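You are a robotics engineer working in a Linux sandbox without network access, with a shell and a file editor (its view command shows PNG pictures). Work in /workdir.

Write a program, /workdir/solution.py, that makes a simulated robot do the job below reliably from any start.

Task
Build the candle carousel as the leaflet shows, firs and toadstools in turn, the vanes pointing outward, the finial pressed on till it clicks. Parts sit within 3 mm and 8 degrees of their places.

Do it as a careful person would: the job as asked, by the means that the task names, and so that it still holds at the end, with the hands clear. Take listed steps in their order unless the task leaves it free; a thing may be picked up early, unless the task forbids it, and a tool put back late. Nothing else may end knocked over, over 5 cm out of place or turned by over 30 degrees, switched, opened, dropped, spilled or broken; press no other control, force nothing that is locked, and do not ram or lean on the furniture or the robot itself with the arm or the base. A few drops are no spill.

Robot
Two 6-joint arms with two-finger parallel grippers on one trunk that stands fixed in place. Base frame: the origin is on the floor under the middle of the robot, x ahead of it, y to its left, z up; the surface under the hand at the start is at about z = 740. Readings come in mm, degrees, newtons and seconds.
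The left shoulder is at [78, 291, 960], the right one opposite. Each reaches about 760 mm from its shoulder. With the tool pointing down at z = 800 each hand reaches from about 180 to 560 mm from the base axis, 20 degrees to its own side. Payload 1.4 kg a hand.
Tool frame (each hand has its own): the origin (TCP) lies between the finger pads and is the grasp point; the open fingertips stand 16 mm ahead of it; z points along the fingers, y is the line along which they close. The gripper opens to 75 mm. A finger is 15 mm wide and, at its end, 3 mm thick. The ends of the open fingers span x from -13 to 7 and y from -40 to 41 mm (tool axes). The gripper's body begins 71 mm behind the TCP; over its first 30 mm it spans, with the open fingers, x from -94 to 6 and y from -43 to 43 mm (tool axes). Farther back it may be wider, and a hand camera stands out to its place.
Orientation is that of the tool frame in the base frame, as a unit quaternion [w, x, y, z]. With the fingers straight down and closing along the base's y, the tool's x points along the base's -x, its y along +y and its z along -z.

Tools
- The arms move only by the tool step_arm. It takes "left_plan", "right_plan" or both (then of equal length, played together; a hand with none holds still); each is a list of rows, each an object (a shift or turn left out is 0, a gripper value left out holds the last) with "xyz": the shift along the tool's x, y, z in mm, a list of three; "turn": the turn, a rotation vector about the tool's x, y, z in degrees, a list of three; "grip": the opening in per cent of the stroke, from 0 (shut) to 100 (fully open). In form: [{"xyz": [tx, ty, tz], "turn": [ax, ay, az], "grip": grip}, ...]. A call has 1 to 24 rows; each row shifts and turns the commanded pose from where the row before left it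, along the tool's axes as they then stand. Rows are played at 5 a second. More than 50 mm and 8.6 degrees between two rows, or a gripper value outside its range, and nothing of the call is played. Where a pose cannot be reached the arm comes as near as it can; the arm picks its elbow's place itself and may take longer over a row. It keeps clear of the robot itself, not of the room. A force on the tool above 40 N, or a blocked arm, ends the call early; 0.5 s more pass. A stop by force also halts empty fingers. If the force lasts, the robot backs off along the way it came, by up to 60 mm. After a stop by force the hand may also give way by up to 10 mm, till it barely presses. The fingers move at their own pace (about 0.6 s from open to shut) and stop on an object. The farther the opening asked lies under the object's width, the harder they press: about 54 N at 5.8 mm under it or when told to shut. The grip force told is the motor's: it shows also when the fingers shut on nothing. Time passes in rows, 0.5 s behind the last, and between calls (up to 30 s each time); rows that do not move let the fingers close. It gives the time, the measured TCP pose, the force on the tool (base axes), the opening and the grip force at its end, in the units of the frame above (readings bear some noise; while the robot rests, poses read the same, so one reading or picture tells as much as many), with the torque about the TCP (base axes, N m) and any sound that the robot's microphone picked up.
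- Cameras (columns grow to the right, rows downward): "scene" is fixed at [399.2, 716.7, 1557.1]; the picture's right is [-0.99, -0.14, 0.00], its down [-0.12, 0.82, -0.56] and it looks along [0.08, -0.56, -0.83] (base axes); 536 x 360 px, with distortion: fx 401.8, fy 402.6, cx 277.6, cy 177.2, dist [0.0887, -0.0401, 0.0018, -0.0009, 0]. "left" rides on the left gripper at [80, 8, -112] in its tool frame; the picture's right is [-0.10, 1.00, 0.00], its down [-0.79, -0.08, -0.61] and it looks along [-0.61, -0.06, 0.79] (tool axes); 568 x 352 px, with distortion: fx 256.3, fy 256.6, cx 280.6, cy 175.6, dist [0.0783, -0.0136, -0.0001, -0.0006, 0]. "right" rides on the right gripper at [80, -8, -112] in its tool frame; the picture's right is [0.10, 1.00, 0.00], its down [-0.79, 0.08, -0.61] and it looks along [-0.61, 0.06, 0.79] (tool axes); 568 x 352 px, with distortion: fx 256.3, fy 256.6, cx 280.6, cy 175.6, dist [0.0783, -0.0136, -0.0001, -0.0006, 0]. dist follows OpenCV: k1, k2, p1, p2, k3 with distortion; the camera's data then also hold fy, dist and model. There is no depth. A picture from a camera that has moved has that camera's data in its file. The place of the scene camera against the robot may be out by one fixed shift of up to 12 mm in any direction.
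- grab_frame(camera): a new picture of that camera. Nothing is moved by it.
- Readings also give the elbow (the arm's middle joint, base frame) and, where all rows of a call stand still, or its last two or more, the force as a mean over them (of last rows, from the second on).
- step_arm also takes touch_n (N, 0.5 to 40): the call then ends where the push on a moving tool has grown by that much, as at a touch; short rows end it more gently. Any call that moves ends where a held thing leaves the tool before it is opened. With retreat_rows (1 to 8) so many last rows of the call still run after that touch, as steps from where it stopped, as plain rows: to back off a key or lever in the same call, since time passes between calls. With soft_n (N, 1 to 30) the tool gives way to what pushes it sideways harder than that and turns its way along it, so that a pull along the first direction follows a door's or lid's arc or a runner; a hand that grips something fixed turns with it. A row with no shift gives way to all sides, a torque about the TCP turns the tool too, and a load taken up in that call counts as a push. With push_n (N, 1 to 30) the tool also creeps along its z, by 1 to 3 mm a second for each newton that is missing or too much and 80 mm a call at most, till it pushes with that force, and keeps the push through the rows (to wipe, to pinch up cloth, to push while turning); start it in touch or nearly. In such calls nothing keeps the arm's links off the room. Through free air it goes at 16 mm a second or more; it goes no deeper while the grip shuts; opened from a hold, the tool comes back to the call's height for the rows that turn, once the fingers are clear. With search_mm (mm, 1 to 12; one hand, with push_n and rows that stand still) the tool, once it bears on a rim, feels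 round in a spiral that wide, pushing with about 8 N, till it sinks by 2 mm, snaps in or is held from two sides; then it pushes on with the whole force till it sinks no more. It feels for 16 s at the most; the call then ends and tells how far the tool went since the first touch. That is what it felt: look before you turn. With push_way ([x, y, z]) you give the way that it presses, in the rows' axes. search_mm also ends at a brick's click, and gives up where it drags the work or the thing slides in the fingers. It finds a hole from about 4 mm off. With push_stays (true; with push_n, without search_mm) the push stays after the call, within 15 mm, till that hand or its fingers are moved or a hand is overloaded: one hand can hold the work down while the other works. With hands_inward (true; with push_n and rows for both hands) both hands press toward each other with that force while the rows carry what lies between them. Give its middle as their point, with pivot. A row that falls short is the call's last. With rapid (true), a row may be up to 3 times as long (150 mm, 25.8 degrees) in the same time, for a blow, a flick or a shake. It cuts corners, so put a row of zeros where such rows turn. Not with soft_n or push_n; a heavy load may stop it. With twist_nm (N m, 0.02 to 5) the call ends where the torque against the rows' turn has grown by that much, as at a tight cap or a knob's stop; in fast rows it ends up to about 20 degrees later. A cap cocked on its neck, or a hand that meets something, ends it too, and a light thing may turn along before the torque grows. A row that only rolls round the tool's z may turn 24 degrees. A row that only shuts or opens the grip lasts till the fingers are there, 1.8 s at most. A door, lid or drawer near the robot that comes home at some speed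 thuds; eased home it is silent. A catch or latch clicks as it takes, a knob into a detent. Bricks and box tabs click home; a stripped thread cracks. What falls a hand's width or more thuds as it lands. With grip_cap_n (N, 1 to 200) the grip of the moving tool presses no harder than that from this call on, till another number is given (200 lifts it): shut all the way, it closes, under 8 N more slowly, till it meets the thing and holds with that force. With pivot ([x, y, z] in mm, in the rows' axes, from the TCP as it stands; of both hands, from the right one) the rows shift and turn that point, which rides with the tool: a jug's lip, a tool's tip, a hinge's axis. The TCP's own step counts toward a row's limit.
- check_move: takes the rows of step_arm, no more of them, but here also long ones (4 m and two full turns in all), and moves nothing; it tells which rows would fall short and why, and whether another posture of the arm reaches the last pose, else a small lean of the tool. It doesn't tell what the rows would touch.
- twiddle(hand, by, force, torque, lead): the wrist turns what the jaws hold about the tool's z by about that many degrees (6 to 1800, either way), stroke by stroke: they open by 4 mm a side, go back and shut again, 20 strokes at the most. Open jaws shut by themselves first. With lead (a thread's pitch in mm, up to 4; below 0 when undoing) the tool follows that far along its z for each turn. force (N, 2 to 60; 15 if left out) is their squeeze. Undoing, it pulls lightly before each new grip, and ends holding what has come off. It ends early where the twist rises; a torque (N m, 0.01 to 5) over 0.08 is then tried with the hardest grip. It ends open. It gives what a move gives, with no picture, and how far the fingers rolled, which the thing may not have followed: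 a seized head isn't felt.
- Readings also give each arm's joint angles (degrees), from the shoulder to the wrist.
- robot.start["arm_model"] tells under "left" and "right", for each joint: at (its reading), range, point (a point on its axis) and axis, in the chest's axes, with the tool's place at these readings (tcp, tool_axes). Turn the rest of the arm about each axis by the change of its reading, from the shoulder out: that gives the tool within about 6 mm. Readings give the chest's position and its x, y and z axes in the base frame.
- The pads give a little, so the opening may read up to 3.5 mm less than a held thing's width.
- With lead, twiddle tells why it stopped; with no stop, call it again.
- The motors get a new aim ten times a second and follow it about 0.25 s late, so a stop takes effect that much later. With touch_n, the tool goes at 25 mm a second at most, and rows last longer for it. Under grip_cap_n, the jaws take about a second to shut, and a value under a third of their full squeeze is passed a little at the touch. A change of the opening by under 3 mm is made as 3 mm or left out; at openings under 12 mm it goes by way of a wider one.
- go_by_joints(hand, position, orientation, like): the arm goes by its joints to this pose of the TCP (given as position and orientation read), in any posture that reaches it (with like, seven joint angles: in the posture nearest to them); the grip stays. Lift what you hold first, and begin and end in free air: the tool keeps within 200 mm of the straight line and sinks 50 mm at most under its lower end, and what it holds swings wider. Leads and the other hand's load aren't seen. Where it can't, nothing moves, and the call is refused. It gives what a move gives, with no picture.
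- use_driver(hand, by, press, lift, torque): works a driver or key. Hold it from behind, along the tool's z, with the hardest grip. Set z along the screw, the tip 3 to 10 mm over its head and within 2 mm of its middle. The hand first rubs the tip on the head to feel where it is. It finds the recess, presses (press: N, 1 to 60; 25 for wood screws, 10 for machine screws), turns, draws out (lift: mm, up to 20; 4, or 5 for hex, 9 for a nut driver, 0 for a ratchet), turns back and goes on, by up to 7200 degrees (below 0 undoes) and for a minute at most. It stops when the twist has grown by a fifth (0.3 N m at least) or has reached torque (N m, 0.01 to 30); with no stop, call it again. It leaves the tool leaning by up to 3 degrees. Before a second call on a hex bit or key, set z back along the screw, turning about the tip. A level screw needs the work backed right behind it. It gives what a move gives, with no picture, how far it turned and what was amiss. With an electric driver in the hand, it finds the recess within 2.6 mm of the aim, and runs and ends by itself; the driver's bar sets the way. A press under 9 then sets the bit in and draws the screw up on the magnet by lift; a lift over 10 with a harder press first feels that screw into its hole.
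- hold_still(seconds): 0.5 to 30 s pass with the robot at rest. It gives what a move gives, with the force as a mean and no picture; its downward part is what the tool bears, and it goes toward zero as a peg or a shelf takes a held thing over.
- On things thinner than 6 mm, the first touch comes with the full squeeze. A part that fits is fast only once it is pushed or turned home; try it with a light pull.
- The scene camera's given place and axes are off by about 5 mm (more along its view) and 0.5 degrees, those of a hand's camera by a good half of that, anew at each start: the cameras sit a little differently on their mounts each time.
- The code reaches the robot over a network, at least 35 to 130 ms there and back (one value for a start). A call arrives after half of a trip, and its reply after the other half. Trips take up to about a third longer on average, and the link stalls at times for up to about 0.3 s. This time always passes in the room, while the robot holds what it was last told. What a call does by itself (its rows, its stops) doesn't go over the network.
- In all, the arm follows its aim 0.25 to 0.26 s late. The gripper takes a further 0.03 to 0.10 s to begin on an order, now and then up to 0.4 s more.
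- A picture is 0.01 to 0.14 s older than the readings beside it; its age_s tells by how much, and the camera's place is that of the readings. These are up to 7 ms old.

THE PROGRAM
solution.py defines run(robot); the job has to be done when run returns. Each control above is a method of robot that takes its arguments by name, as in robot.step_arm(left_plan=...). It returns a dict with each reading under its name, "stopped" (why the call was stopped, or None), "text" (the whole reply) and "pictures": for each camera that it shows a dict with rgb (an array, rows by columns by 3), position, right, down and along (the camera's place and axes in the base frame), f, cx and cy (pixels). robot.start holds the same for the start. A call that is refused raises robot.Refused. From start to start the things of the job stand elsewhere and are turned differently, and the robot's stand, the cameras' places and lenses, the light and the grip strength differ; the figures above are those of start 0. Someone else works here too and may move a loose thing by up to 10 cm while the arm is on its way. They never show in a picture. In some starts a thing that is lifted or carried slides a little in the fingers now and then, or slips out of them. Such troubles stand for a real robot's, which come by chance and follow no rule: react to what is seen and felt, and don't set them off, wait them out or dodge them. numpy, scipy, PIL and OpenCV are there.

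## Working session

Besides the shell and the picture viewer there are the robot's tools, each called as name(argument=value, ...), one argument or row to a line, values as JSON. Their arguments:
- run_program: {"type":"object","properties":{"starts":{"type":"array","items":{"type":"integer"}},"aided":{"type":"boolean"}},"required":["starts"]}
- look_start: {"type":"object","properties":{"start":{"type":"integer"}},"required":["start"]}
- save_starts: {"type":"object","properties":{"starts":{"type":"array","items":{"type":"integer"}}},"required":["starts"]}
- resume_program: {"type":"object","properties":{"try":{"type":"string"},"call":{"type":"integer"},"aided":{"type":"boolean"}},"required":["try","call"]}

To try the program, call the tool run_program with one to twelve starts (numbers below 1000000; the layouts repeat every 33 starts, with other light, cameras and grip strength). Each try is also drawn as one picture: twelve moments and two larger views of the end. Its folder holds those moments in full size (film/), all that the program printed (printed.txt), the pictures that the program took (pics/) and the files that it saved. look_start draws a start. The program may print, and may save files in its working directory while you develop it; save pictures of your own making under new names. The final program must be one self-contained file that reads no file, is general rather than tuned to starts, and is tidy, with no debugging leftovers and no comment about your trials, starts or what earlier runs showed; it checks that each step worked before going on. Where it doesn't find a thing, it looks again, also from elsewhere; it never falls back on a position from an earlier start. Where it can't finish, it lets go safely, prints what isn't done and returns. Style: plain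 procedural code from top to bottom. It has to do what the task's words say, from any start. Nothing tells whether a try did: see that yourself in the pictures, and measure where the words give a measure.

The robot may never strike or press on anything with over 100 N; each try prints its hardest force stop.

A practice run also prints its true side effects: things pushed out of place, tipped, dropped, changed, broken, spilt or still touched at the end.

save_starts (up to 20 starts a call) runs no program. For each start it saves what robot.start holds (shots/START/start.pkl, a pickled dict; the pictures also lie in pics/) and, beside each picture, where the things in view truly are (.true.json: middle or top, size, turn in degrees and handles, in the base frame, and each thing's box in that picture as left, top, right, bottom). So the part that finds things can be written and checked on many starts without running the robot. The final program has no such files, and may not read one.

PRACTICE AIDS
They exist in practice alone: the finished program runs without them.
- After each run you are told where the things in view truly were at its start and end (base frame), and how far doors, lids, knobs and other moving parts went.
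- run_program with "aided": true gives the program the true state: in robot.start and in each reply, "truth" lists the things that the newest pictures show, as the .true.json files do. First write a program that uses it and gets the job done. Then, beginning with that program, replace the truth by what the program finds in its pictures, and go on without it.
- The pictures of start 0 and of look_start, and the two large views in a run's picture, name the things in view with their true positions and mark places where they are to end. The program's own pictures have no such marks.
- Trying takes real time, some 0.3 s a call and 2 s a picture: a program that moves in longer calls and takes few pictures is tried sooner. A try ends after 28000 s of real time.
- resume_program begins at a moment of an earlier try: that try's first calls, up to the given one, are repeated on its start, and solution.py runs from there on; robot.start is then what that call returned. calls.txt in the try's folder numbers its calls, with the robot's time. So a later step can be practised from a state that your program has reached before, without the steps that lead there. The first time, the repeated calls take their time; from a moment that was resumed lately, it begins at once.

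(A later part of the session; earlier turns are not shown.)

View /workdir/v/a.png

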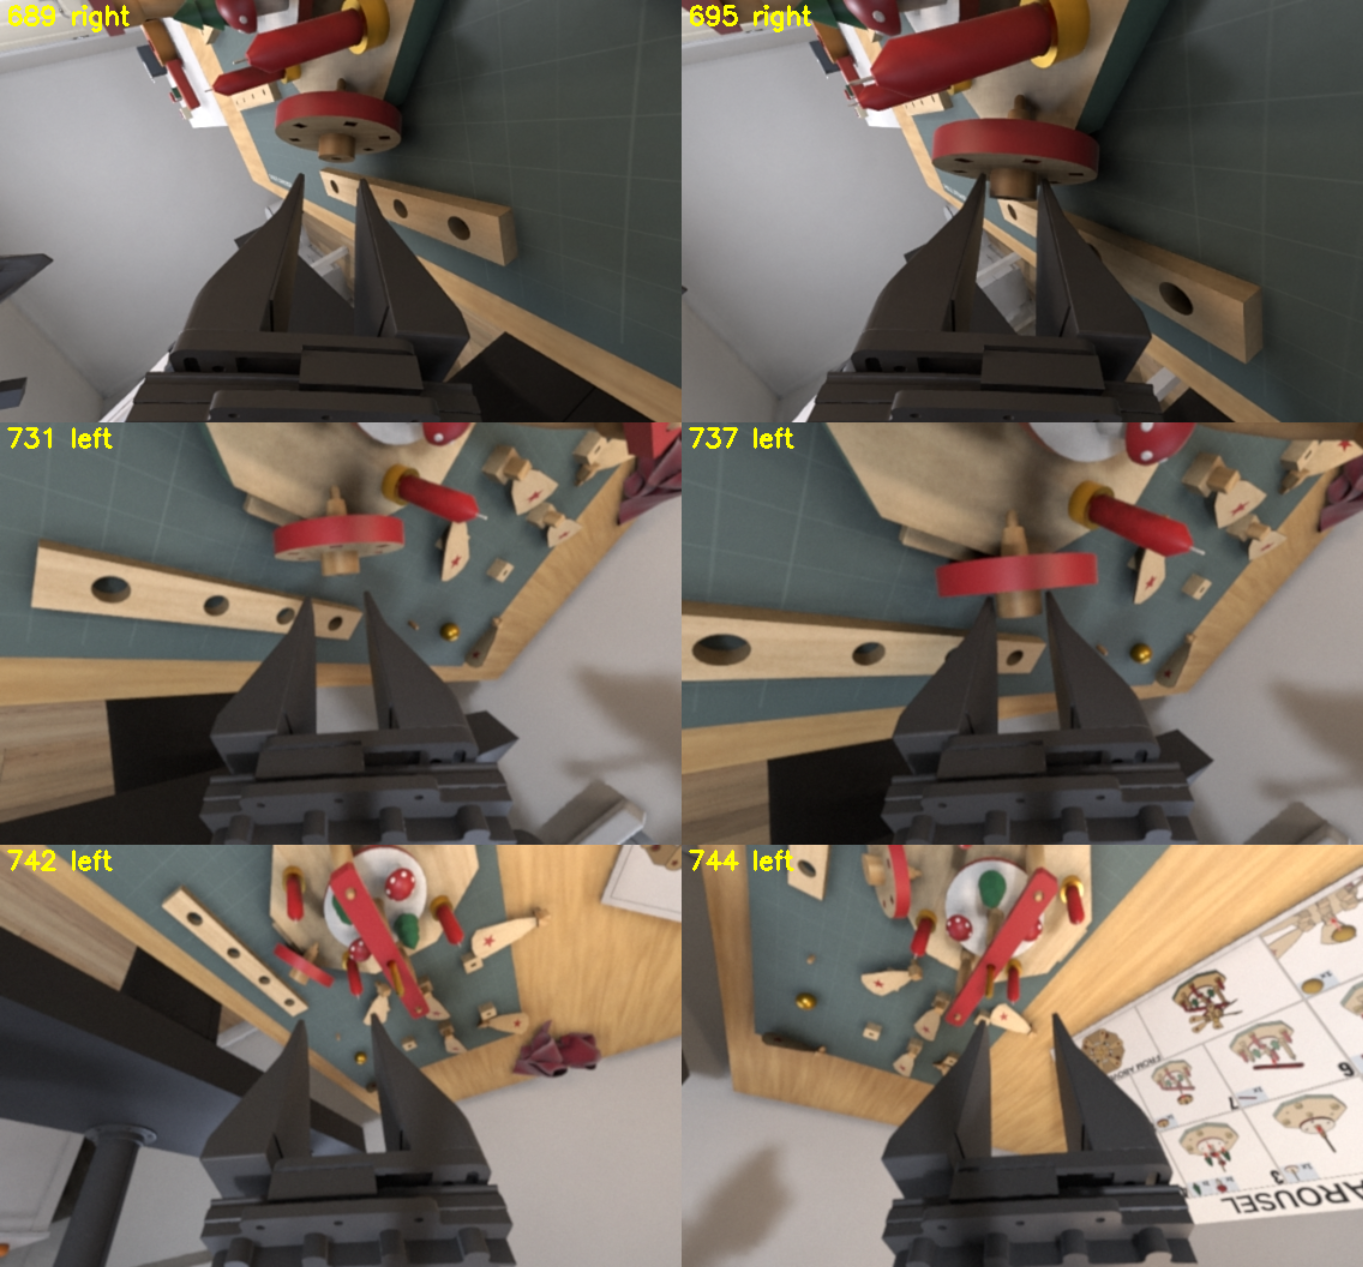

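```bash
cd /workdir; ls; wc -l src/*.py; cat dev.py | head -80; cat t.py
```

```text
__pycache__
ba.py
ba27.pkl
bg
build.sh
cal27.pkl
cal27.py
cams10.pkl
cams27.pkl
cams27b.pkl
ck16.pkl
crop.py
cs.py
dev.py
ds
ds.py
e.py
e1.py
e2.py
e3.py
e4.py
e5.py
ex.py
exp.py
fin.py
final.py
geo.json
geo0.json
harness.py
holes.pkl
kin.py
lg.py
lib.py
ll.sh
make.py
mk.py
mont.py
o1.txt
o2.txt
old
pics
pp.sh
runs
shots
sm.sh
solution.py
src
start0
stub_solution.py
sub.py
t.py
t10.py
t11.py
t12.py
t13.py
t2.py
t3.py
t4.py
t5.py
t6.py
t7.py
t8.py
t9.py
td.py
th.py
thv.py
tk.py
tp.py
tq.py
tr.py
tr2.py
tv.py
tv2.py
v
vane_views.pkl
vis.py
   238 src/a_base.py
   121 src/b_models.py
   189 src/c_vision.py
   126 src/d_arm.py
   352 src/e_move.py
   247 src/f_look.py
   365 src/g_find.py
   357 src/h_plan.py
   339 src/i_track.py
   460 src/j_steps.py
   173 src/k_run.py
  2967 total
"""Development helpers: recording, replaying, drawing."""
import pickle,glob,os,time,sys,json
import lib
from lib import *
from mont import mont
np.set_printoptions(precision=2,suppress=True,linewidth=170)
class Rec:
    """Wraps a robot (or replays a record first) and logs all calls."""
    def __init__(s,robot=None,replay=None,upto=None,out='rec.pkl'):
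        s.robot=robot; s.log=[]; s.old=[]; s.t=0
        if replay:
            R=load(replay); s.start=R[0]; s.old=R[1:][:upto]
        else: s.start=robot.start
        s.f=open(out,'wb') if robot else None
        if s.f: pickle.dump(s.start,s.f)
        s.Refused=robot.Refused if robot else type('Refused',(Exception,),{})
    def __getattr__(s,name):
        def call(**kw):
            n=len(s.log)
            if n<len(s.old):
                nm,k,r=s.old[n]
                if nm!=name: raise EOFError(f'replay diverged at {n}: {nm} vs {name}')
            elif s.robot is None: raise EOFError('end of record')
            else:
                t=time.time()
                try: r=getattr(s.robot,name)(**kw)
                except s.Refused as e: r=('refused',str(e))
                s.t+=time.time()-t
            s.log.append((name,kw,r))
            if s.f: pickle.dump(s.log[-1],s.f); s.f.flush()
            if isinstance(r,tuple): raise s.Refused(r[1])
            return r
        return call
def rundir(x):
    if isinstance(x,str) and os.path.isdir(x): return x
    D=sorted(glob.glob('/workdir/runs/*_start*'),key=lambda s:int(os.path.basename(s).split('_')[0]))
    return D[x] if x<0 else [d for d in D if int(os.path.basename(d).split('_')[0])==x][0]
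def load(x=-1):
    R=[]
    with open(rundir(x)+'/rec.pkl','rb') as f:
        while True:
            try: R.append(pickle.load(f))
            except (EOFError,pickle.UnpicklingError): return R
def draw(v,bodies,scene=None,s=2,col=(0,255,255),img=None,flip=True):
    im=cv2.resize(cv2.cvtColor(v.rgb,cv2.COLOR_RGB2BGR),None,fx=s,fy=s,interpolation=cv2.INTER_CUBIC) if img is None else img
    for b in bodies:
        c=contour(v,b,bodies if scene is None else scene,3/s)
        for p in np.round((c.uv+.5)*s-.5).astype(int): im[p[1],p[0]]=col
    return im[::-1,::-1].copy() if flip else im
def crop(v,p,r=40,size=300,bodies=(),scene=None,gain=1):
    s=size/(2*r); c=pixels(v,np.array(p,float))
    M=np.array([[-s,0,size/2+s*c[0]],[0,-s,size/2+s*c[1]]])
    im=cv2.warpAffine(cv2.cvtColor(v.rgb,cv2.COLOR_RGB2BGR),M,(size,size),flags=cv2.INTER_CUBIC); im=np.uint8(np.clip(im*float(gain),0,255))
    for b in bodies:
        for q in np.round(np.c_[contour(v,b,bodies if scene is None else scene,1).uv,np.ones(len(contour(v,b,bodies if scene is None else scene,1).uv))]@M.T).astype(int):
            if (q>=0).all() and (q<size).all(): im[q[1],q[0]]=(0,255,255)
    return im
def show(ims,cols=3,s=1,out='/workdir/v/a.png'): mont(ims,out,cols,s)
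def replay_survey(x):
    R=Rec(replay=rundir(x)); job=new_job(R); V=[]
    for name,kw,r in R.old:
        if name=='step_arm': record(job,r)
        elif name=='grab_frame':
            job.robot=Bag(grab_frame=lambda camera:r); v=look(job,job.hands[kw['camera']=='right']); v.truth=r.get('truth'); V.append(v)
    return job,V
KINDS={'spindle turntable':'turntable','fir figure':'fir','toadstool figure':'toadstool','turned pillar':'pillar','top beam':'beam','small candle':'candle','fan hub':'hub','fan vane':'vane','glitter finial':'finial'}
def kit_true(truth):
    c=sorted([t['centre'] for t in truth if t['name']=='small candle'],key=lambda c:c[1]); c=np.array(c); d=c[-1]-c[0]
    return frame((*c.mean(0)[:2],749))@spin(np.degrees(np.arctan2(-d[0],d[1])))@at(163.3,0)
def truth_parts(truth,K=None):
    K=kit_true(truth) if K is None else K; P=[]
    for t in truth:
        k=KINDS[t['name']]; sh=SHAPES[k]
        P.append(node(inv(K)@frame(t['centre'])@spin(t['yaw'])@frame(-sh.middle),shape=sh,kind=k,steady=False,tilt=t['tilt'],views=[]))
    return P
def layout_truth(s):
    T={}
    for c in ['scene','left','right']:
        for t in json.load(open(f'/workdir/shots/{s%33}/pics/000_{c}.true.json'))['things']: T[(t['name'],tuple(t['centre']))]=t
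    return list(T.values())
from harness import *
job,V=views_at('040_start363',[689,731,737,742,744],'ck0685.pkl')
hub=lying(job,'hub')[0]; T0=hub.T@at(0,0,36)@spin(180,X); job.parts.remove(hub)
def shp(r,z0,sock=True):
    profile = [(r, z0), (r, 12), (37, 12), (37, 24), (7, 24), (5, 40), (2.6, 40), (2.6, 47), (1.9, 48)]
    so=[patch(rectangle(6.16, 6.16), z, DARK, WOOD,f) for z,f in ((24,1),(12,-1))]
    return shape(lathe(profile, [WOOD, WOOD, RED, RED] + [WOOD] * 6),*[placed(s, spin(a) @ at(28, 0)) for a in range(0, 360, 60) for s in so],hole(6.4,z0,WOOD,-1))
for r in (9,10,10.5,11):
  for z0 in (0,):
    out=[]
    for v in V[:3]:
      best=(0,)
      for a in range(0,60,12):
        p=new_part('hub',T0@spin(a)); p.shape=shp(r,z0)
        m=refine(job,p,[v],spread(3,6),(6,4,2.5,1.5))
        if m>best[0]: best=(m,p)
      out.append(best)
    print(r,z0,[round(b[0],3) for b in out])
    if r==10.5: keep=out
show([crop(v,apply(b[1].T,(0,0,15)),50,420,[b[1]],[b[1]]) for v,b in zip(V,keep)]+[crop(v,apply(b[1].T,(0,0,15)),50,420) for v,b in zip(V,keep)],3,1)
```

```bash
cd /workdir; cat src/b_models.py; cat harness.py
```

```text
# ---------------------------------------------------------------- the kit, its parts and the grippers

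TABLE_Z = -9.0
MAT_X, MAT_Y = (-213.3, 115.6), (-399.6, 399.6)
BASE_TOP = 17.7
CUPS = ring(76.15, 4, 0, 45)
PILLAR_HOLES = [at(0, -68), at(0, 68)]
FIGURE_RACK = [at(-63.3, y) for y in (184, 238, 292, 346)]
VANE_BLOCKS = [at(x, y) for x in (-63.3, 2.7, 68.7) for y in (-165.2, -285.2)]
CANDLE_RACK = [at(-163.3, y) for y in (-75, -25, 25, 75)]
PILLAR_RACK = [at(36.7, y, 1) for y in (297, 353)]
SPINDLE_BLOCK = at(36.7, 200)


def kit_shape():
    cup = [lathe([(10.35, BASE_TOP), (10.35, 29.7)], GOLD), hole(13.9, 29.7, GOLD)]
    vane_block = [prism(rectangle(20, 20), 0, 14), patch(rectangle(6.1, 6.1), 14, DARK, WOOD)]
    return shape(
        prism(ring(95.3 / np.cos(np.pi / 8), 8, 0, 22.5), 0, BASE_TOP, WOOD, ANY),
        lathe([(7.8, BASE_TOP), (7.8, 29.6)], GOLD), hole(5.4, 29.6, GOLD),
        *[placed(p, frame(place)) for p in cup for place in CUPS],
        *[placed(hole(7.6, BASE_TOP), T) for T in PILLAR_HOLES],
        *[placed(prism(rectangle(10, 50), 0, 5), spin(a) @ at(101, 0)) for a in (0, 90, 180, 270)],
        placed(prism(rectangle(24.2, 210), 0, 10), at(-63.3, 265)), *[placed(hole(6.1, 10), T) for T in FIGURE_RACK],
        placed(prism(rectangle(40, 40), 0, 20), SPINDLE_BLOCK), placed(hole(6.3, 20), SPINDLE_BLOCK),
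        placed(prism(rectangle(28, 200), 0, 10), at(-163.3, 0)),
        placed(lathe([(2.5, 0), (2.5, 12)], WOOD), at(-153.3, -190)),
        placed(prism(rectangle(26.2, 90), 0, 14), at(36.7, 325)),
        *[placed(p, T) for p in vane_block for T in VANE_BLOCKS],
        flat=[prism(block(MAT_X, MAT_Y, 0)[[0, 2, 3, 1]], TABLE_Z, 0, MAT, ANY, step=4)])


def turntable_shape():
    profile = [(1.3, 0), (2.87, 2), (2.87, 26), (48, 26), (48, 33.8), (8.8, 33.8), (6.9, 40),
               (6.9, 80.2), (4.4, 85), (2.87, 85), (2.87, 148), (1.3, 150)]
    return shape(lathe(profile, [GOLD] * 3 + [RED, RED, WHITE] + [WOOD] * 4 + [GOLD] * 3),
                 *[placed(hole(5.6, 33.8, WHITE), frame(place)) for place in ring(33, 4)])


def fir_shape():
    profile = [(2, 0), (2.66, 1), (2.66, 7.5), (5.8, 7.5), (5.8, 18.1), (12.2, 18.1), (6.9, 30.2), (10.2, 30.2),
               (5, 41.2), (7.7, 41.2), (0.4, 54.4)]
    return shape(lathe(profile, [ANY] * 5 + [GREEN] * 7))


def toadstool_shape():
    profile = [(2, 0), (2.66, 1), (2.66, 7.4), (7, 7.4), (6.9, 27.5), (12.4, 27.5), (12.4, 30.2), (11.4, 32),
               (9.3, 36), (5.3, 38.8), (0.5, 40)]
    return shape(lathe(profile, [ANY] * 3 + [WHITE] * 2 + [RED] * 7))


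def pillar_shape():
    return shape(lathe([(2.5, 0), (3.4, 1), (3.4, 13), (8.5, 13), (8.5, 24.6), (5.6, 31), (7.3, 45), (7.55, 60),
                        (7.3, 77), (5.5, 92), (7.95, 98.2), (7.95, 107.7), (2.88, 107.7), (2.88, 118.8),
                        (2.2, 119.8)], WOOD))


def candle_shape():
    return shape(lathe([(5.9, 0), (6.9, 1.5), (6.9, 56), (1.1, 64)], RED))


def beam_shape():
    half = np.array([(78, -9), (81, -6), (81, 6), (78, 9)])
    holes = [placed(hole(diameter, z, RED, facing), at(x, 0))
             for x, diameter in ((-68, 6.25), (0, 7.2), (68, 6.25)) for z, facing in ((9, 1), (0, -1))]
    return shape(prism(np.r_[half, -half], 0, 9, RED, RED), *holes)


def hub_shape():
    profile = [(7, 0), (7, 12), (37, 12), (37, 24), (7, 24), (5, 40), (2.6, 40), (2.6, 47), (1.9, 48)]
    socket = patch(rectangle(6.16, 6.16), 24, DARK, WOOD)
    return shape(lathe(profile, [WOOD, WOOD, RED, RED] + [WOOD] * 6),
                 *[placed(socket, spin(a) @ at(28, 0)) for a in range(0, 360, 60)])


BLADE = at(0, 0, 20.15) @ spin(25.2, X)


def vane_shape():
    half = np.array([(5.8, -4.4), (24.1, -11.1), (66, -18), (73.1, -11)])
    blade = prism(np.r_[half, [(75, 0)], half[::-1] * (1, -1)], -0.95, 0.95, WOOD, ANY)
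    star = ring(8, 10, 0, 90) * np.tile([1, 0.47], 5)[:, None] + 56 * X
    peg = loft([np.c_[rectangle(side, side), [z] * 4] for side, z in ((3.9, 2), (5.9, 3.3), (5.9, 13.4))], WOOD, 1)
    prints = [patch(star, 0.95 * facing, RED, WOOD, facing) for facing in (1, -1)]
    return shape(peg, prism(rectangle(11.5, 11.5), 13.4, 27, step=1), *[placed(p, BLADE) for p in (blade, *prints)])


BALL = 9.6


def finial_shape():
    a = np.linspace(-np.arcsin(BALL / 11.7), 1.48, 16)
    return shape(lathe(11.7 * np.c_[np.cos(a), np.sin(a) - np.sin(a[0])], GOLD), hole(5.7, 0, GOLD, -1))


def finger_shape(side):
    """One finger in the tool's frame with the gripper shut."""
    sections = [[(far, side * inner, z), (7.8, side * inner, z), (7.8, side * outer, z),
                 (far, side * (inner + 2.5), z)][::side]
                for z, far, inner, outer in ((-55.5, -78.8, 1.9, 24.3), (-36, -51.3, 2.7, 16.5),
                                             (-12.9, -29.4, 0.7, 6.8), (13.6, -4.6, -0.45, 2.15))]
    return shape(loft(sections, DARK), piece(solids=[block((-97, 8), (0, side * 28), (-72, -55))]))


def palm_shape(body):
    """The gripper's body, the wrist and the camera on its stalk, in the tool's frame."""
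    wrist = np.r_[ring(36, 8, -200), ring(36, 8, -100)] - 44 * X
    camera = [block((-20, 80), (-16, 16), (-136, -116)), block((72, 104), (-24, 24), (-138, -106))]
    return shape(piece(solids=[*body.solids, wrist, *camera]))


KIT = kit_shape()
SHAPES = dict(turntable=turntable_shape(), fir=fir_shape(), toadstool=toadstool_shape(), pillar=pillar_shape(),
              candle=candle_shape(), beam=beam_shape(), hub=hub_shape(), vane=vane_shape(), finial=finial_shape())
COUNTS = dict(turntable=1, fir=2, toadstool=2, pillar=2, candle=4, beam=1, hub=1, vane=6, finial=1)
FINGERS = {side: finger_shape(side) for side in (-1, 1)}
BODY = shape(piece(solids=[block((-97, 8), (-52, 52), (-101, -65))]))
PALM = palm_shape(BODY)
STAND = shape(piece(solids=[block((-90, 163), (-420, 420), (800, 858))]))
"""Development harness: logs, debug pictures and checkpoints round lib.run."""
import sys,os,time,pickle,collections,traceback,re,resource,glob
os.environ['OMP_NUM_THREADS']=os.environ['OPENBLAS_NUM_THREADS']='1'
from dev import *
cv2.setNumThreads(1)
S=Bag(n=0,pic=0,t0=time.time(),views=collections.deque(maxlen=4),log=None,job=None,stop=None,texts=None)
def odd(r): return [l for l in r['text'].split('\n') if l.strip() and not l.startswith(('stops so far','time_s','left_','right_','chest','left joints','right joints'))]
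class Count:
    def __init__(s,robot): s.robot=robot; s.start=robot.start; s.Refused=robot.Refused
    def __getattr__(s,name):
        def call(**kw):
            S.n+=1; r=getattr(s.robot,name)(**kw)
            if name!='grab_frame':
                print(S.n,name,*[(k,len(v)) for k,v in kw.items() if 'plan' in k],r['time_s'],r['left_finger_gap'],r['right_finger_gap'],r['left_force'],r['right_force'],odd(r),file=S.texts,flush=True)
                if not r['stopped'] and odd(r): debug('text',odd(r))
            if r.get('truth'): lean(r['truth'])
            return r
        return call
def lean(truth):
    c=[t['centre'] for t in truth if t['name']=='small candle']
    if len(c)==4 and np.ptp(c,axis=0)[:2].min()>90 and np.ptp(c,axis=0)[2]<3: S.centre=np.mean(c,0)*(1,1,0)+(0,0,749)
    if getattr(S,'centre',None) is None: return
    t=' '.join(f"{t['name'].split()[-1][:3]}{fmt(t['centre']-S.centre)}/{t['tilt']}" for t in truth if t['name'].split()[-1] in ('turntable','pillar','beam','hub','finial') and norm((t['centre']-S.centre)[:2])<80)
    if S.job and seated(S.job,'finial'):
        for x in truth:
            c=x['centre']-S.centre; S.final={k:v for k,v in getattr(S,'final',{}).items() if k[0]!=x['name'] or norm(np.array(k[1])-c)>25}; S.final[(x['name'],tuple(c))]=x['tilt']
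    if t!=getattr(S,'lean',None) and 'bea' in t: S.lean=t; debug('TRUE',t,quiet=True)
def fmt(a):
    s=np.array2string(a,precision=1,suppress_small=True,separator=' ',max_line_width=300) if isinstance(a,np.ndarray) else str(a)
    return re.sub(r'\[ ','[',re.sub(r' +',' ',re.sub(r'np\.(float|int)\d+|array|np\.','',s)))
def debug(*a,quiet=False):
    print('.' if quiet else '',S.n,*map(fmt,a),file=S.log,flush=True)
    if a[0]=='SETBACK': dump(f'sb{S.n:04d}.pkl',views=[Bag(**{**vars(v),'image':None,'likeness':None,'ridges':None}) for v in S.views])
FIXED=dict(SHAPES,kit=KIT,stand=STAND,body=BODY,palm=PALM,f1=FINGERS[1],f2=FINGERS[-1]); IDS={id(v):k for k,v in FIXED.items()}
class Pick(pickle.Pickler):
    def persistent_id(s,o): return IDS.get(id(o))
class Unpick(pickle.Unpickler):
    def persistent_load(s,k): return FIXED[k]
def dump(f,**more):
    job=S.job; r=job.robot; job.robot=None; Pick(open(f,'wb')).dump((job,S.n,more)); job.robot=r
def picture(tag,views,target,bodies,r=50):
    if not views: return
    ims=[crop(v,target,r,300,[S.job.kit,*bodies],scene(S.job)) for v in views]+[crop(v,target,r,300) for v in views]
    show(ims,len(ims),1,f'dbg{S.n:04d}_{tag}.png')
class Done(BaseException): pass
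def checkpoint(job):
    S.job=job; dump(f'ck{S.n:04d}.pkl')
    debug('--',f'{time.time()-S.t0:.0f}s cpu{time.process_time():.0f} {resource.getrusage(0).ru_maxrss>>10}MB',sum(p.seat is not None for p in job.parts),'seated')
    if S.stop and S.stop(job): raise Done
def restore(f):
    job,n,more=Unpick(open(f,'rb')).load(); job.kit.shape=KIT; job.unsure=getattr(job,'unsure',False); job.blocked=getattr(job,'blocked',False); job.setbacks=getattr(job,'setbacks',0); job.early_picks=getattr(job,'early_picks',0); job.rightings=getattr(job,'rightings',0)
    for h in job.hands: h.setbacks=getattr(h,'setbacks',0)
    for p in job.parts: p.shape=SHAPES[p.kind]; p.studied=getattr(p,'studied',False)
    for v in more.get('views',[]): v.image=cv2.GaussianBlur(v.rgb.astype(np.float32),(0,0),0.6); v.likeness=colour_maps(v); v.marks=getattr(v,'marks',[])
    return job,n,more
def hooks(log):
    S.log=log; lib.DEBUG,lib.PICTURE,lib.CHECKPOINT,lib.odd,lib.describe=debug,picture,checkpoint,odd,describe
def main(robot,stop=None,resume=None,before=None):
    hooks(open('log.txt','w')); S.texts=open('texts.txt','w'); S.stop=stop; R=Count(robot); old=lib.look
    def look_(job,hand):
        v=old(job,hand); S.views.append(v); return v
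    lib.look=look_
    try:
        if robot.start['time_s']>0:
            job,S.n,_=restore(resume); job.robot=R; S.job=job; record(job,robot.start) if 'left_position' in robot.start else None
            if before: before(job)
            lib.build(job); lib.finish(job)
        elif before:
            job=S.job=new_job(R); before(job); lib.build(job); lib.finish(job)
        else: lib.run(R)
    except Done: debug('stopped early')
    except Exception: debug('CRASH',traceback.format_exc()); dump('crash.pkl',views=[Bag(**{**vars(v),'image':None,'likeness':None,'ridges':None}) for v in S.views])
    for (name,c),t in sorted(getattr(S,'final',{}).items()): debug('FINAL',name,'r',round(norm(np.array(c[:2])),1),'z',round(c[2],1),'tilt',t,quiet=True)
    debug('END',f'{time.time()-S.t0:.0f}s')
def pic_of(d,n):
    G=[int(l.split()[0]) for l in open(d+'/calls.txt') if 'grab_frame' in l]
    F=sorted([f for f in glob.glob(d+'/pics/*.json') if not os.path.basename(f).startswith('000') and 'true' not in f],key=lambda f:int(os.path.basename(f).split('_')[0]))
    f=[F[G.index(n)-len(G)]]
    p=json.load(open(f[0])); p['rgb']=cv2.imread(f[0][:-4]+'png')[...,::-1].copy(); return f[0].split('_')[-1][:-5],p
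def views_at(run,calls,ck=None):
    """The job of the last checkpoint before the calls, with the hands where the pictures of these calls were taken."""
    d=rundir(run); cks=sorted(glob.glob(d+'/ck*.pkl')); f=f'{d}/{ck}' if ck else [c for c in cks if int(c[-8:-4])<=calls[0]][-1]
    job,_,_=restore(f); S.job=job; gaps={}
    for l in open(d+'/texts.txt'):
        if int(l.split()[0])<calls[0]: gaps=re.findall(r'([\d.]+) ([\d.]+) \[',l)[0]
    pics=[pic_of(d,n) for n in calls]
    for name,p in pics:
        h=job.hands[name=='right']
        cam=frame(p['position'],Rotation.from_matrix(np.transpose([p['right'],p['down'],p['along']])).as_matrix())
        st=pickle.load(open('/workdir/shots/0/start.pkl','rb')); m=new_hand(st,name,h.side).mount
        h.q=h.aim=solve_joints(inv(h.foot)@cam@inv(m))
    for h,g in zip(job.hands,gaps):
        h.gap=float(g); h.tool=node(tool_pose(h))
        if h.held: h.held.parent=h.tool
    V=[]
    for name,p in pics:
        job.robot=Bag(grab_frame=lambda camera:dict(pictures={camera:p})); V.append(look(job,job.hands[name=='right']))
    return job,V
```

```bash
cd /workdir; cat src/a_base.py src/c_vision.py
```

```text
"""Builds the candle carousel with two arms and their hand cameras.

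All poses are 4 x 4 matrices in the kit's frame: its origin is on the mat under the middle of the carousel's base,
x points away from the robot and z up. Lengths are in mm and angles in degrees.
"""
import cv2
import numpy as np
from scipy.spatial import ConvexHull, cKDTree
from scipy.spatial.transform import Rotation

X, Y, UP = np.eye(3)
RANDOM = np.random.default_rng(0)


class Bag:
    """A plain record of named values."""

    def __init__(self, **values):
        vars(self).update(values)


class Setback(Exception):
    """A step that didn't work. The job goes on from the state that it left."""


class Blocked(Setback):
    """An arm didn't get to its goal, maybe because the other one is in its way."""


# ---------------------------------------------------------------- poses

def norm(v):
    return np.linalg.norm(v, axis=-1)


def unit(v):
    v = np.asarray(v, float)
    return v / np.maximum(norm(v), 1e-12)[..., None]


def angle(a, b):
    return np.degrees(np.arccos(np.clip((unit(a) * unit(b)).sum(-1), -1, 1)))


def frame(shift=(0, 0, 0), R=np.eye(3)):
    T = np.zeros(np.broadcast_shapes(np.shape(shift)[:-1], np.shape(R)[:-2]) + (4, 4))
    T[..., :3, :3], T[..., :3, 3], T[..., 3, 3] = R, shift, 1
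    return T


def turn(vector):
    """The pure rotation about a rotation vector."""
    vector = np.array(vector, float)
    R = Rotation.from_rotvec(vector.reshape(-1, 3), degrees=True).as_matrix()
    return frame(R=R.reshape(vector.shape + (3,)))


def tilt(a, b):
    """The least rotation that takes one direction to another."""
    return turn(unit(np.cross(a, b)) * angle(a, b)[..., None])


def spin(degrees, axis=UP):
    return turn(np.multiply.outer(degrees, axis))


def turn_vector(T):
    return Rotation.from_matrix(T[..., :3, :3].reshape(-1, 3, 3)).as_rotvec(degrees=True).reshape(T.shape[:-2] + (3,))


def inv(T):
    R = np.swapaxes(T[..., :3, :3], -1, -2)
    return frame(-(R @ T[..., :3, 3:])[..., 0], R)


def apply(T, points):
    points = np.asarray(points, float)
    if points.ndim == 1:
        return T[..., :3, :3] @ points + T[..., :3, 3]
    return points @ np.swapaxes(T[..., :3, :3], -1, -2) + T[..., None, :3, 3]


def nudged(T, step, pivot=(0, 0, 0)):
    """The pose shifted and turned by a six-vector in the outer axes, about one of its own points."""
    centre = apply(T, pivot)
    return frame(centre + step[..., :3]) @ turn(step[..., 3:]) @ frame(-centre) @ T


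def offset(T, goal, pivot=(0, 0, 0)):
    """The six-vector that nudges a pose onto a goal."""
    return np.concatenate([apply(goal, pivot) - apply(T, pivot), turn_vector(goal @ inv(T))], -1)


def grid(*values):
    """All combinations of the values, one array for each."""
    return [a.ravel() for a in np.meshgrid(*values, indexing='ij')]


# ---------------------------------------------------------------- shapes
# A shape has convex solids, for hiding and collisions, and samples of its edges, for matching with pictures.
# An edge sample is a row: point, tangent, the normals of the faces to its left and right, their materials,
# whether it shows from the front too, and its length.

WOOD, MAT, RED, GREEN, WHITE, GOLD, DARK, ANY, PALE, BRIGHT = range(10)


def ring(radius, count, z=0, phase=0):
    a = np.radians(phase) + np.arange(count) * 2 * np.pi / count
    return np.c_[radius * np.cos(a), radius * np.sin(a), np.full(count, float(z))]


def rectangle(length, width):
    return np.array([(-length, -width), (length, -width), (length, width), (-length, width)]) / 2


def pieces_along(length, step):
    return max(1, int(round(length / step)))


def edge(a, b, normals, materials, shows, step):
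    count = pieces_along(norm(b - a), step)
    rest = np.r_[unit(b - a), np.ravel(normals), materials, shows, norm(b - a) / count]
    return np.c_[a + np.outer((np.arange(count) + 0.5) / count, b - a), np.tile(rest, (count, 1))]


def piece(edges=(), solids=()):
    return Bag(edges=np.concatenate([np.zeros((0, 16)), *edges]), solids=list(solids))


def lathe(profile, materials, step=1.5):
    """A turned body. The profile runs upward as (radius, height); materials has one entry for each band."""
    profile = np.array([(0, profile[0][1]), *profile, (0, profile[-1][1])], float)
    materials = np.broadcast_to(materials, len(profile) - 1)
    along = unit(np.diff(profile, axis=0))
    edges, solids = [], []

    def normals(band, count, phase=0):
        return ring(along[band, 1], count, -along[band, 0], phase)

    for k, ((r0, z0), (r1, z1)) in enumerate(zip(profile, profile[1:])):
        if k and r0:
            count = max(16, pieces_along(2 * np.pi * r0, step))
            shows = along[k] @ along[k - 1] < 0.75 or materials[k] != materials[k - 1]
            rest = np.tile([materials[k], materials[k - 1], shows, 2 * np.pi * r0 / count], (count, 1))
            edges.append(np.c_[ring(r0, count, z0), ring(1, count, 0, 90), normals(k, count), normals(k - 1, count),
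                               rest])
        if z1 > z0:
            length = np.hypot(r1 - r0, z1 - z0)
            count = pieces_along(length, step)
            rest = np.c_[ring(along[k, 0], 40, along[k, 1]), normals(k, 40, -4.5), normals(k, 40, 4.5),
                         np.tile([materials[k], materials[k], 0, length / count], (40, 1))]
            for share in (np.arange(count) + 0.5) / count:
                edges.append(np.c_[ring(r0 + share * (r1 - r0), 40, z0 + share * (z1 - z0)), rest])
            sides = 12 if max(r0, r1) < 20 else 24
            solids.append(np.r_[ring(r0, sides, z0), ring(r1, sides, z1)])
    return piece(edges, solids)


def prism(outline, z0, z1, top=WOOD, side=WOOD, step=2.0):
    """An upright prism over a convex outline that runs anticlockwise."""
    low, high = (np.c_[np.asarray(outline)[:, :2], np.full(len(outline), z)] for z in (z0, z1))
    out = np.cross(unit(low - np.roll(low, 1, 0)), UP)
    edges = []
    for k in range(len(low)):
        edges += [edge(high[k - 1], high[k], (UP, out[k]), (top, side), 1, step),
                  edge(low[k - 1], low[k], (out[k], -UP), (side, top), 1, step),
                  edge(low[k - 1], high[k - 1], (out[k - 1], out[k]), (side, side), out[k - 1] @ out[k] < 0.6, step)]
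    return piece(edges, [np.r_[low, high]])


def loft(sections, material, step=1.5):
    """A body through convex cross-sections that run anticlockwise as seen from the last one."""
    here = np.array(sections, float)
    ahead = np.roll(here, -1, 1)
    sides = unit(np.cross(ahead[1:] - here[:-1], here[1:] - ahead[:-1]))
    end = np.broadcast_to(unit(np.cross(here[0, 1] - here[0, 0], here[0, 2] - here[0, 1])), sides[:1].shape)
    faces = np.concatenate([-end, sides, end])
    edges = []
    for i, k in np.ndindex(here.shape[:2]):
        edges.append(edge(here[i, k], ahead[i, k], (faces[i + 1, k], faces[i, k]), [material] * 2, 0, step))
        if i:
            edges.append(edge(here[i - 1, k], here[i, k], (faces[i, k - 1], faces[i, k]), [material] * 2, 0, step))
    return piece(edges, [np.r_[a, b] for a, b in zip(here, here[1:])])


def patch(outline, z, inside, outside, facing=1):
    """A hole or a print in a level face that looks up (1) or down (-1)."""
    corners = np.c_[np.asarray(outline)[::facing, :2], np.full(len(outline), z)]
    return piece([edge(corners[k - 1], corners[k], [facing * UP] * 2, (inside, outside), 1, 1.2)
                  for k in range(len(corners))])


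def hole(diameter, z, outside=WOOD, facing=1):
    return patch(ring(diameter / 2 / np.cos(np.pi / 16), 16), z, DARK, outside, facing)


def placed(body, T):
    edges = body.edges.copy()
    edges[:, :3] = apply(T, edges[:, :3])
    edges[:, 3:12] = (edges[:, 3:12].reshape(-1, 3, 3) @ T[:3, :3].T).reshape(-1, 9)
    return Bag(edges=edges, solids=[apply(T, solid) for solid in body.solids])


def at(x, y, z=0):
    return frame((x, y, z))


def block(xs, ys, zs):
    return np.transpose(grid(xs, ys, zs)).astype(float)


def skin(solids, step=2.5):
    """Points about so far apart on the surface of solids."""
    faces = np.concatenate([solid[ConvexHull(solid).simplices] for solid in solids])
    area = norm(np.cross(faces[:, 1] - faces[:, 0], faces[:, 2] - faces[:, 0])) / 2
    faces = np.repeat(faces, np.ceil(4 * area / step ** 2).astype(int), axis=0)
    points = np.r_[np.concatenate(solids), np.einsum('nk,nkj->nj', RANDOM.dirichlet([1, 1, 1], len(faces)), faces)]
    return points[np.unique(np.round(points / step), axis=0, return_index=True)[1]]


def shape(*pieces, flat=()):
    """Joins pieces into one shape; those under flat add their edges only."""
    solids = [solid for p in pieces for solid in p.solids]
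    hulls = [np.unique(ConvexHull(solid).equations.round(4), axis=0) for solid in solids]
    most = max(map(len, hulls))
    middles = np.array([(solid.min(0) + solid.max(0)) / 2 for solid in solids])
    corners = np.concatenate(solids)
    centre = (corners.min(0) + corners.max(0)) / 2
    return Bag(edges=np.concatenate([p.edges for p in (*pieces, *flat)]), solids=solids, skin=skin(solids),
               planes=np.array([hull[np.arange(most) % len(hull)] for hull in hulls]), middles=middles,
               radii=np.array([norm(solid - middle).max() for solid, middle in zip(solids, middles)]),
               corners=corners[ConvexHull(corners).vertices], middle=centre, radius=norm(corners - centre).max())


def gap_to(body, points):
    """About how far the nearest of the points is outside a shape."""
    points = points[norm(points - body.middle) < body.radius + 10]
    return (body.planes[..., :3] @ points.T + body.planes[..., 3:]).max(1).min(initial=10)


# ---------------------------------------------------------------- matching shapes with pictures
# A node is a pose relative to its parent (or to the kit), with or without a shape.

def node(T, parent=None, shape=None, **more):
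    return Bag(T=np.array(T, float), parent=parent, shape=shape, **more)


def world(n):
    return n.T if n.parent is None else world(n.parent) @ n.T


def set_world(n, T):
    n.T = T if n.parent is None else inv(world(n.parent)) @ T


def lineage(n):
    return [] if n is None else [id(n)] + lineage(n.parent)


def project(view, points):
    """Pixels of points that are given in the camera's frame."""
    xy = np.clip(points[..., :2] / np.maximum(points[..., 2:], 1), -1.6, 1.6)
    x, y = xy[..., 0], xy[..., 1]
    k1, k2, p1, p2 = view.distortion[:4]
    r = np.minimum(x * x + y * y, 2.6)
    gain = 1 + k1 * r + k2 * r * r
    return np.stack([x * gain + 2 * p1 * x * y + p2 * (r + 2 * x * x),
                     y * gain + p1 * (r + 2 * y * y) + 2 * p2 * x * y], -1) * view.focal + view.centre


def pixels(view, points):
    return project(view, apply(inv(world(view.camera)), points))


def in_picture(view, uv, margin=4):
    return ((uv > margin) & (uv < view.size - 1 - margin)).all(-1)


def rays(view, uv):
    matrix = np.r_[np.c_[np.diag(view.focal), view.centre], [UP]]
    xy = cv2.undistortPoints(np.array(uv, float).reshape(-1, 1, 2), matrix, view.distortion)[:, 0]
    return unit(np.c_[xy, np.ones(len(xy))]) @ world(view.camera)[:3, :3].T


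def eye(view):
    return world(view.camera)[:3, 3]


def sample(image, uv):
    return cv2.remap(image, uv.astype(np.float32), None, cv2.INTER_LINEAR, borderMode=cv2.BORDER_REPLICATE)


def hidden(origin, points, body, grow):
    """Which of the points a body, grown by so much, hides from the origin."""
    back = inv(world(body))
    origin = apply(back, origin)
    ways = apply(back, points) - origin
    lengths, ways = norm(ways), unit(ways)
    middles, radii = body.shape.middles - origin, body.shape.radii + grow
    along = ways @ middles.T
    ray, solid = np.nonzero(((middles ** 2).sum(1) - along ** 2 < radii ** 2) & (along - radii < lengths[:, None]))
    planes = body.shape.planes[solid]
    slope = np.einsum('nfj,nj->nf', planes[..., :3], ways[ray])
    meet = (grow - planes[..., :3] @ origin - planes[..., 3]) / np.where(abs(slope) < 1e-9, 1e-9, slope)
    enter, leave = np.where(slope < 0, meet, 0).max(1), np.where(slope < 0, 1e9, meet).min(1)
    result = np.zeros(len(points), bool)
    result[ray[(enter > 0) & (enter < leave) & (enter < lengths[ray] - 0.2 - 4 * max(grow, 0))]] = True
    return result


def in_sight(origin, points, bodies, own=None):
    seen = np.ones(len(points), bool)
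    ways = unit(points - origin)
    for body in bodies:
        middle = apply(world(body), body.shape.middle) - origin
        near = seen & (middle @ middle - (ways @ middle) ** 2 < (body.shape.radius + 3) ** 2)
        if near.any():
            seen[near] = ~hidden(origin, points[near], body, -0.15 if body is own else getattr(body, 'doubt', 0.3))
    return seen


def contour(view, body, scene, spacing=2.0):
    """The visible edge samples of a body in a view, about so many pixels apart."""
    edges = body.shape.edges
    to_camera = inv(world(view.camera)) @ world(body)
    to_eye = unit(inv(to_camera)[:3, 3] - edges[:, :3])
    left, right = (to_eye * edges[:, 6:9]).sum(1), (to_eye * edges[:, 9:12]).sum(1)
    index = np.nonzero(((left > 0) != (right > 0)) | ((edges[:, 14] > 0) & (left > 0.12) & (right > 0.12)))[0]
    points = apply(to_camera, edges[index, :3])
    uv = project(view, points)
    tangent = 5 * (project(view, points + 0.2 * edges[index, 3:6] @ to_camera[:3, :3].T) - uv)
    usable = (points[:, 2] > 15) & in_picture(view, uv)
    run = np.cumsum(np.minimum(norm(tangent) * edges[index, 15] * usable, spacing)) / spacing
    usable &= np.diff(np.floor(np.r_[0, run + 1e-6])) > 0
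    usable[usable] = in_sight(eye(view), apply(world(body), edges[index[usable], :3]), [*view.blockers, *scene], body)
    index, tangent = index[usable], unit(tangent[usable])
    return Bag(view=view, body=body, points=edges[index, :3], uv=uv[usable],
               normal=np.c_[-tangent[:, 1], tangent[:, 0]],
               left=np.where(left[index] > 0, edges[index, 12], ANY).astype(int),
               right=np.where(right[index] > 0, edges[index, 13], ANY).astype(int))


def nearby_edges(line, reach):
    """The likeliest picture edges across each sample of a contour: offsets in pixels, and scores from 0 to 1."""
    view, normal = line.view, line.normal[:, None]
    steps = np.arange(-reach - 2, reach + 2.01, 0.5)
    across = line.uv[:, None] + normal * steps[:, None]
    colours = sum(sample(view.image, across + k * normal[..., ::-1] * (1, -1)) for k in (-1, 0, 1)) / 3
    change = colours[:, 5:-3] - colours[:, 3:-5]
    grey = change.mean(2)
    slope = np.sqrt(grey ** 2 + 3 * ((change - grey[..., None]) ** 2).sum(2))
    before, here, after = slope[:, :-2], slope[:, 1:-1], slope[:, 2:]
    contrast = here / (0.06 * colours[:, 5:-5].mean(2) + 3)
    scores = np.where((here >= before) & (here > after), contrast ** 2 / (1 + contrast ** 2), 0)
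    if view.likeness is not None:
        for material, side in ((line.left, -1), (line.right, 1)):
            u, v = np.clip(np.round(across[:, 5:-5] + side * 1.8 * normal).astype(int), 0, view.size - 1).T
            scores = scores * (0.3 + 0.7 / 255 * view.likeness[material, v, u].T)
    offsets = steps[5:-5] + 0.25 * (before - after) / np.minimum(before - 2 * here + after, -1e-6)
    best = np.argsort(-scores, axis=1)[:, :4]
    return np.take_along_axis(offsets, best, 1), np.take_along_axis(scores, best, 1)


def spread(shift, tilt, T=np.eye(4)):
    """The covariance of a pose that is known within so many mm and degrees along the axes of T."""
    axes = np.kron(np.eye(2), T[:3, :3])
    return axes @ np.diag(np.r_[shift * np.ones(3), tilt * np.ones(3)] ** 2) @ axes.T


def loose(n, covariance, pivot=(0, 0, 0)):
    """Lets a fit move a node from where it is now."""
    return Bag(node=n, weight=np.linalg.inv(covariance), pivot=pivot, prior=n.T.copy())


def pull_of(line, sigma, slots, pivots):
    """The weight and the pull that a contour's nearby picture edges put on the loose nodes. Notes its match."""
    camera, places = world(line.view.camera), apply(world(line.body), line.points)
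    seen = apply(inv(camera), places)
    misses = line.offsets - ((project(line.view, seen) - line.uv) * line.normal).sum(1)[:, None]
    odds = line.scores * np.exp(-0.5 * (misses / sigma) ** 2)
    line.match = odds.max(1)
    odds /= odds.sum(1, keepdims=True) + 0.15
    trust = odds.sum(1) / (1.5 * max(1, 0.7 * sigma)) ** 2
    miss = (odds * misses).sum(1) / (odds.sum(1) + 1e-9)
    gain = line.normal * line.view.focal / seen[:, 2:]
    way = np.c_[gain, -(gain * seen[:, :2]).sum(1) / seen[:, 2]] @ camera[:3, :3].T
    slopes, moving = np.zeros((len(places), 6 * len(slots))), lineage(line.body)
    for key in (set(moving) ^ set(lineage(line.view.camera))) & set(slots):
        slope = np.c_[way, np.radians(np.cross(places - pivots[key], way))]
        slopes[:, slots[key]] = slope if key in moving else -slope
    return slopes.T * trust @ slopes, slopes.T * trust @ miss


def fit(pairs, unknowns, scene, widths=(4, 2, 1.2)):
    """Moves the loose nodes until the edges of the (view, body) pairs lie on those of the pictures.

    The widths say how many pixels off the edges may be in each round. Returns the contours, each with how well
    its samples match, and the weight matrix of the result.
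    """
    unknowns = list({id(u.node): u for u in unknowns}.values())
    slots = {id(u.node): slice(6 * k, 6 * k + 6) for k, u in enumerate(unknowns)}
    size = 6 * len(unknowns)
    for width in widths:
        lines = [contour(view, body, scene, 2 if width < 2.5 else 3) for view, body in pairs]
        lines = [line for line in lines if len(line.uv) > 2]
        for line in lines:
            line.offsets, line.scores = nearby_edges(line, int(np.ceil(2 * width + 1)))
        for sigma in width * np.array([1, 1, 0.8, 0.65]):
            weight, pull = np.zeros((size, size)), np.zeros(size)
            pivots = {id(u.node): apply(world(u.node), u.pivot) for u in unknowns}
            for u in unknowns:
                slot = slots[id(u.node)]
                weight[slot, slot] = u.weight
                pull[slot] = u.weight @ offset(world(u.node), world(node(u.prior, u.node.parent)), u.pivot)
            for line in lines:
                more_weight, more_pull = pull_of(line, sigma, slots, pivots)
                weight, pull = weight + more_weight, pull + more_pull
            step = np.linalg.solve(weight, pull) if size else pull
            for u in sorted(unknowns, key=lambda u: -len(lineage(u.node))):
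                set_world(u.node, nudged(world(u.node), step[slots[id(u.node)]], u.pivot))
    return lines, weight


def agreement(lines, body=None):
    """How well the contours (of one body) match their pictures, from 0 to 1, and how many samples say so."""
    match = np.concatenate([[]] + [line.match for line in lines if body is None or line.body is body])
    return match.sum() / max(len(match), 1), len(match)
```

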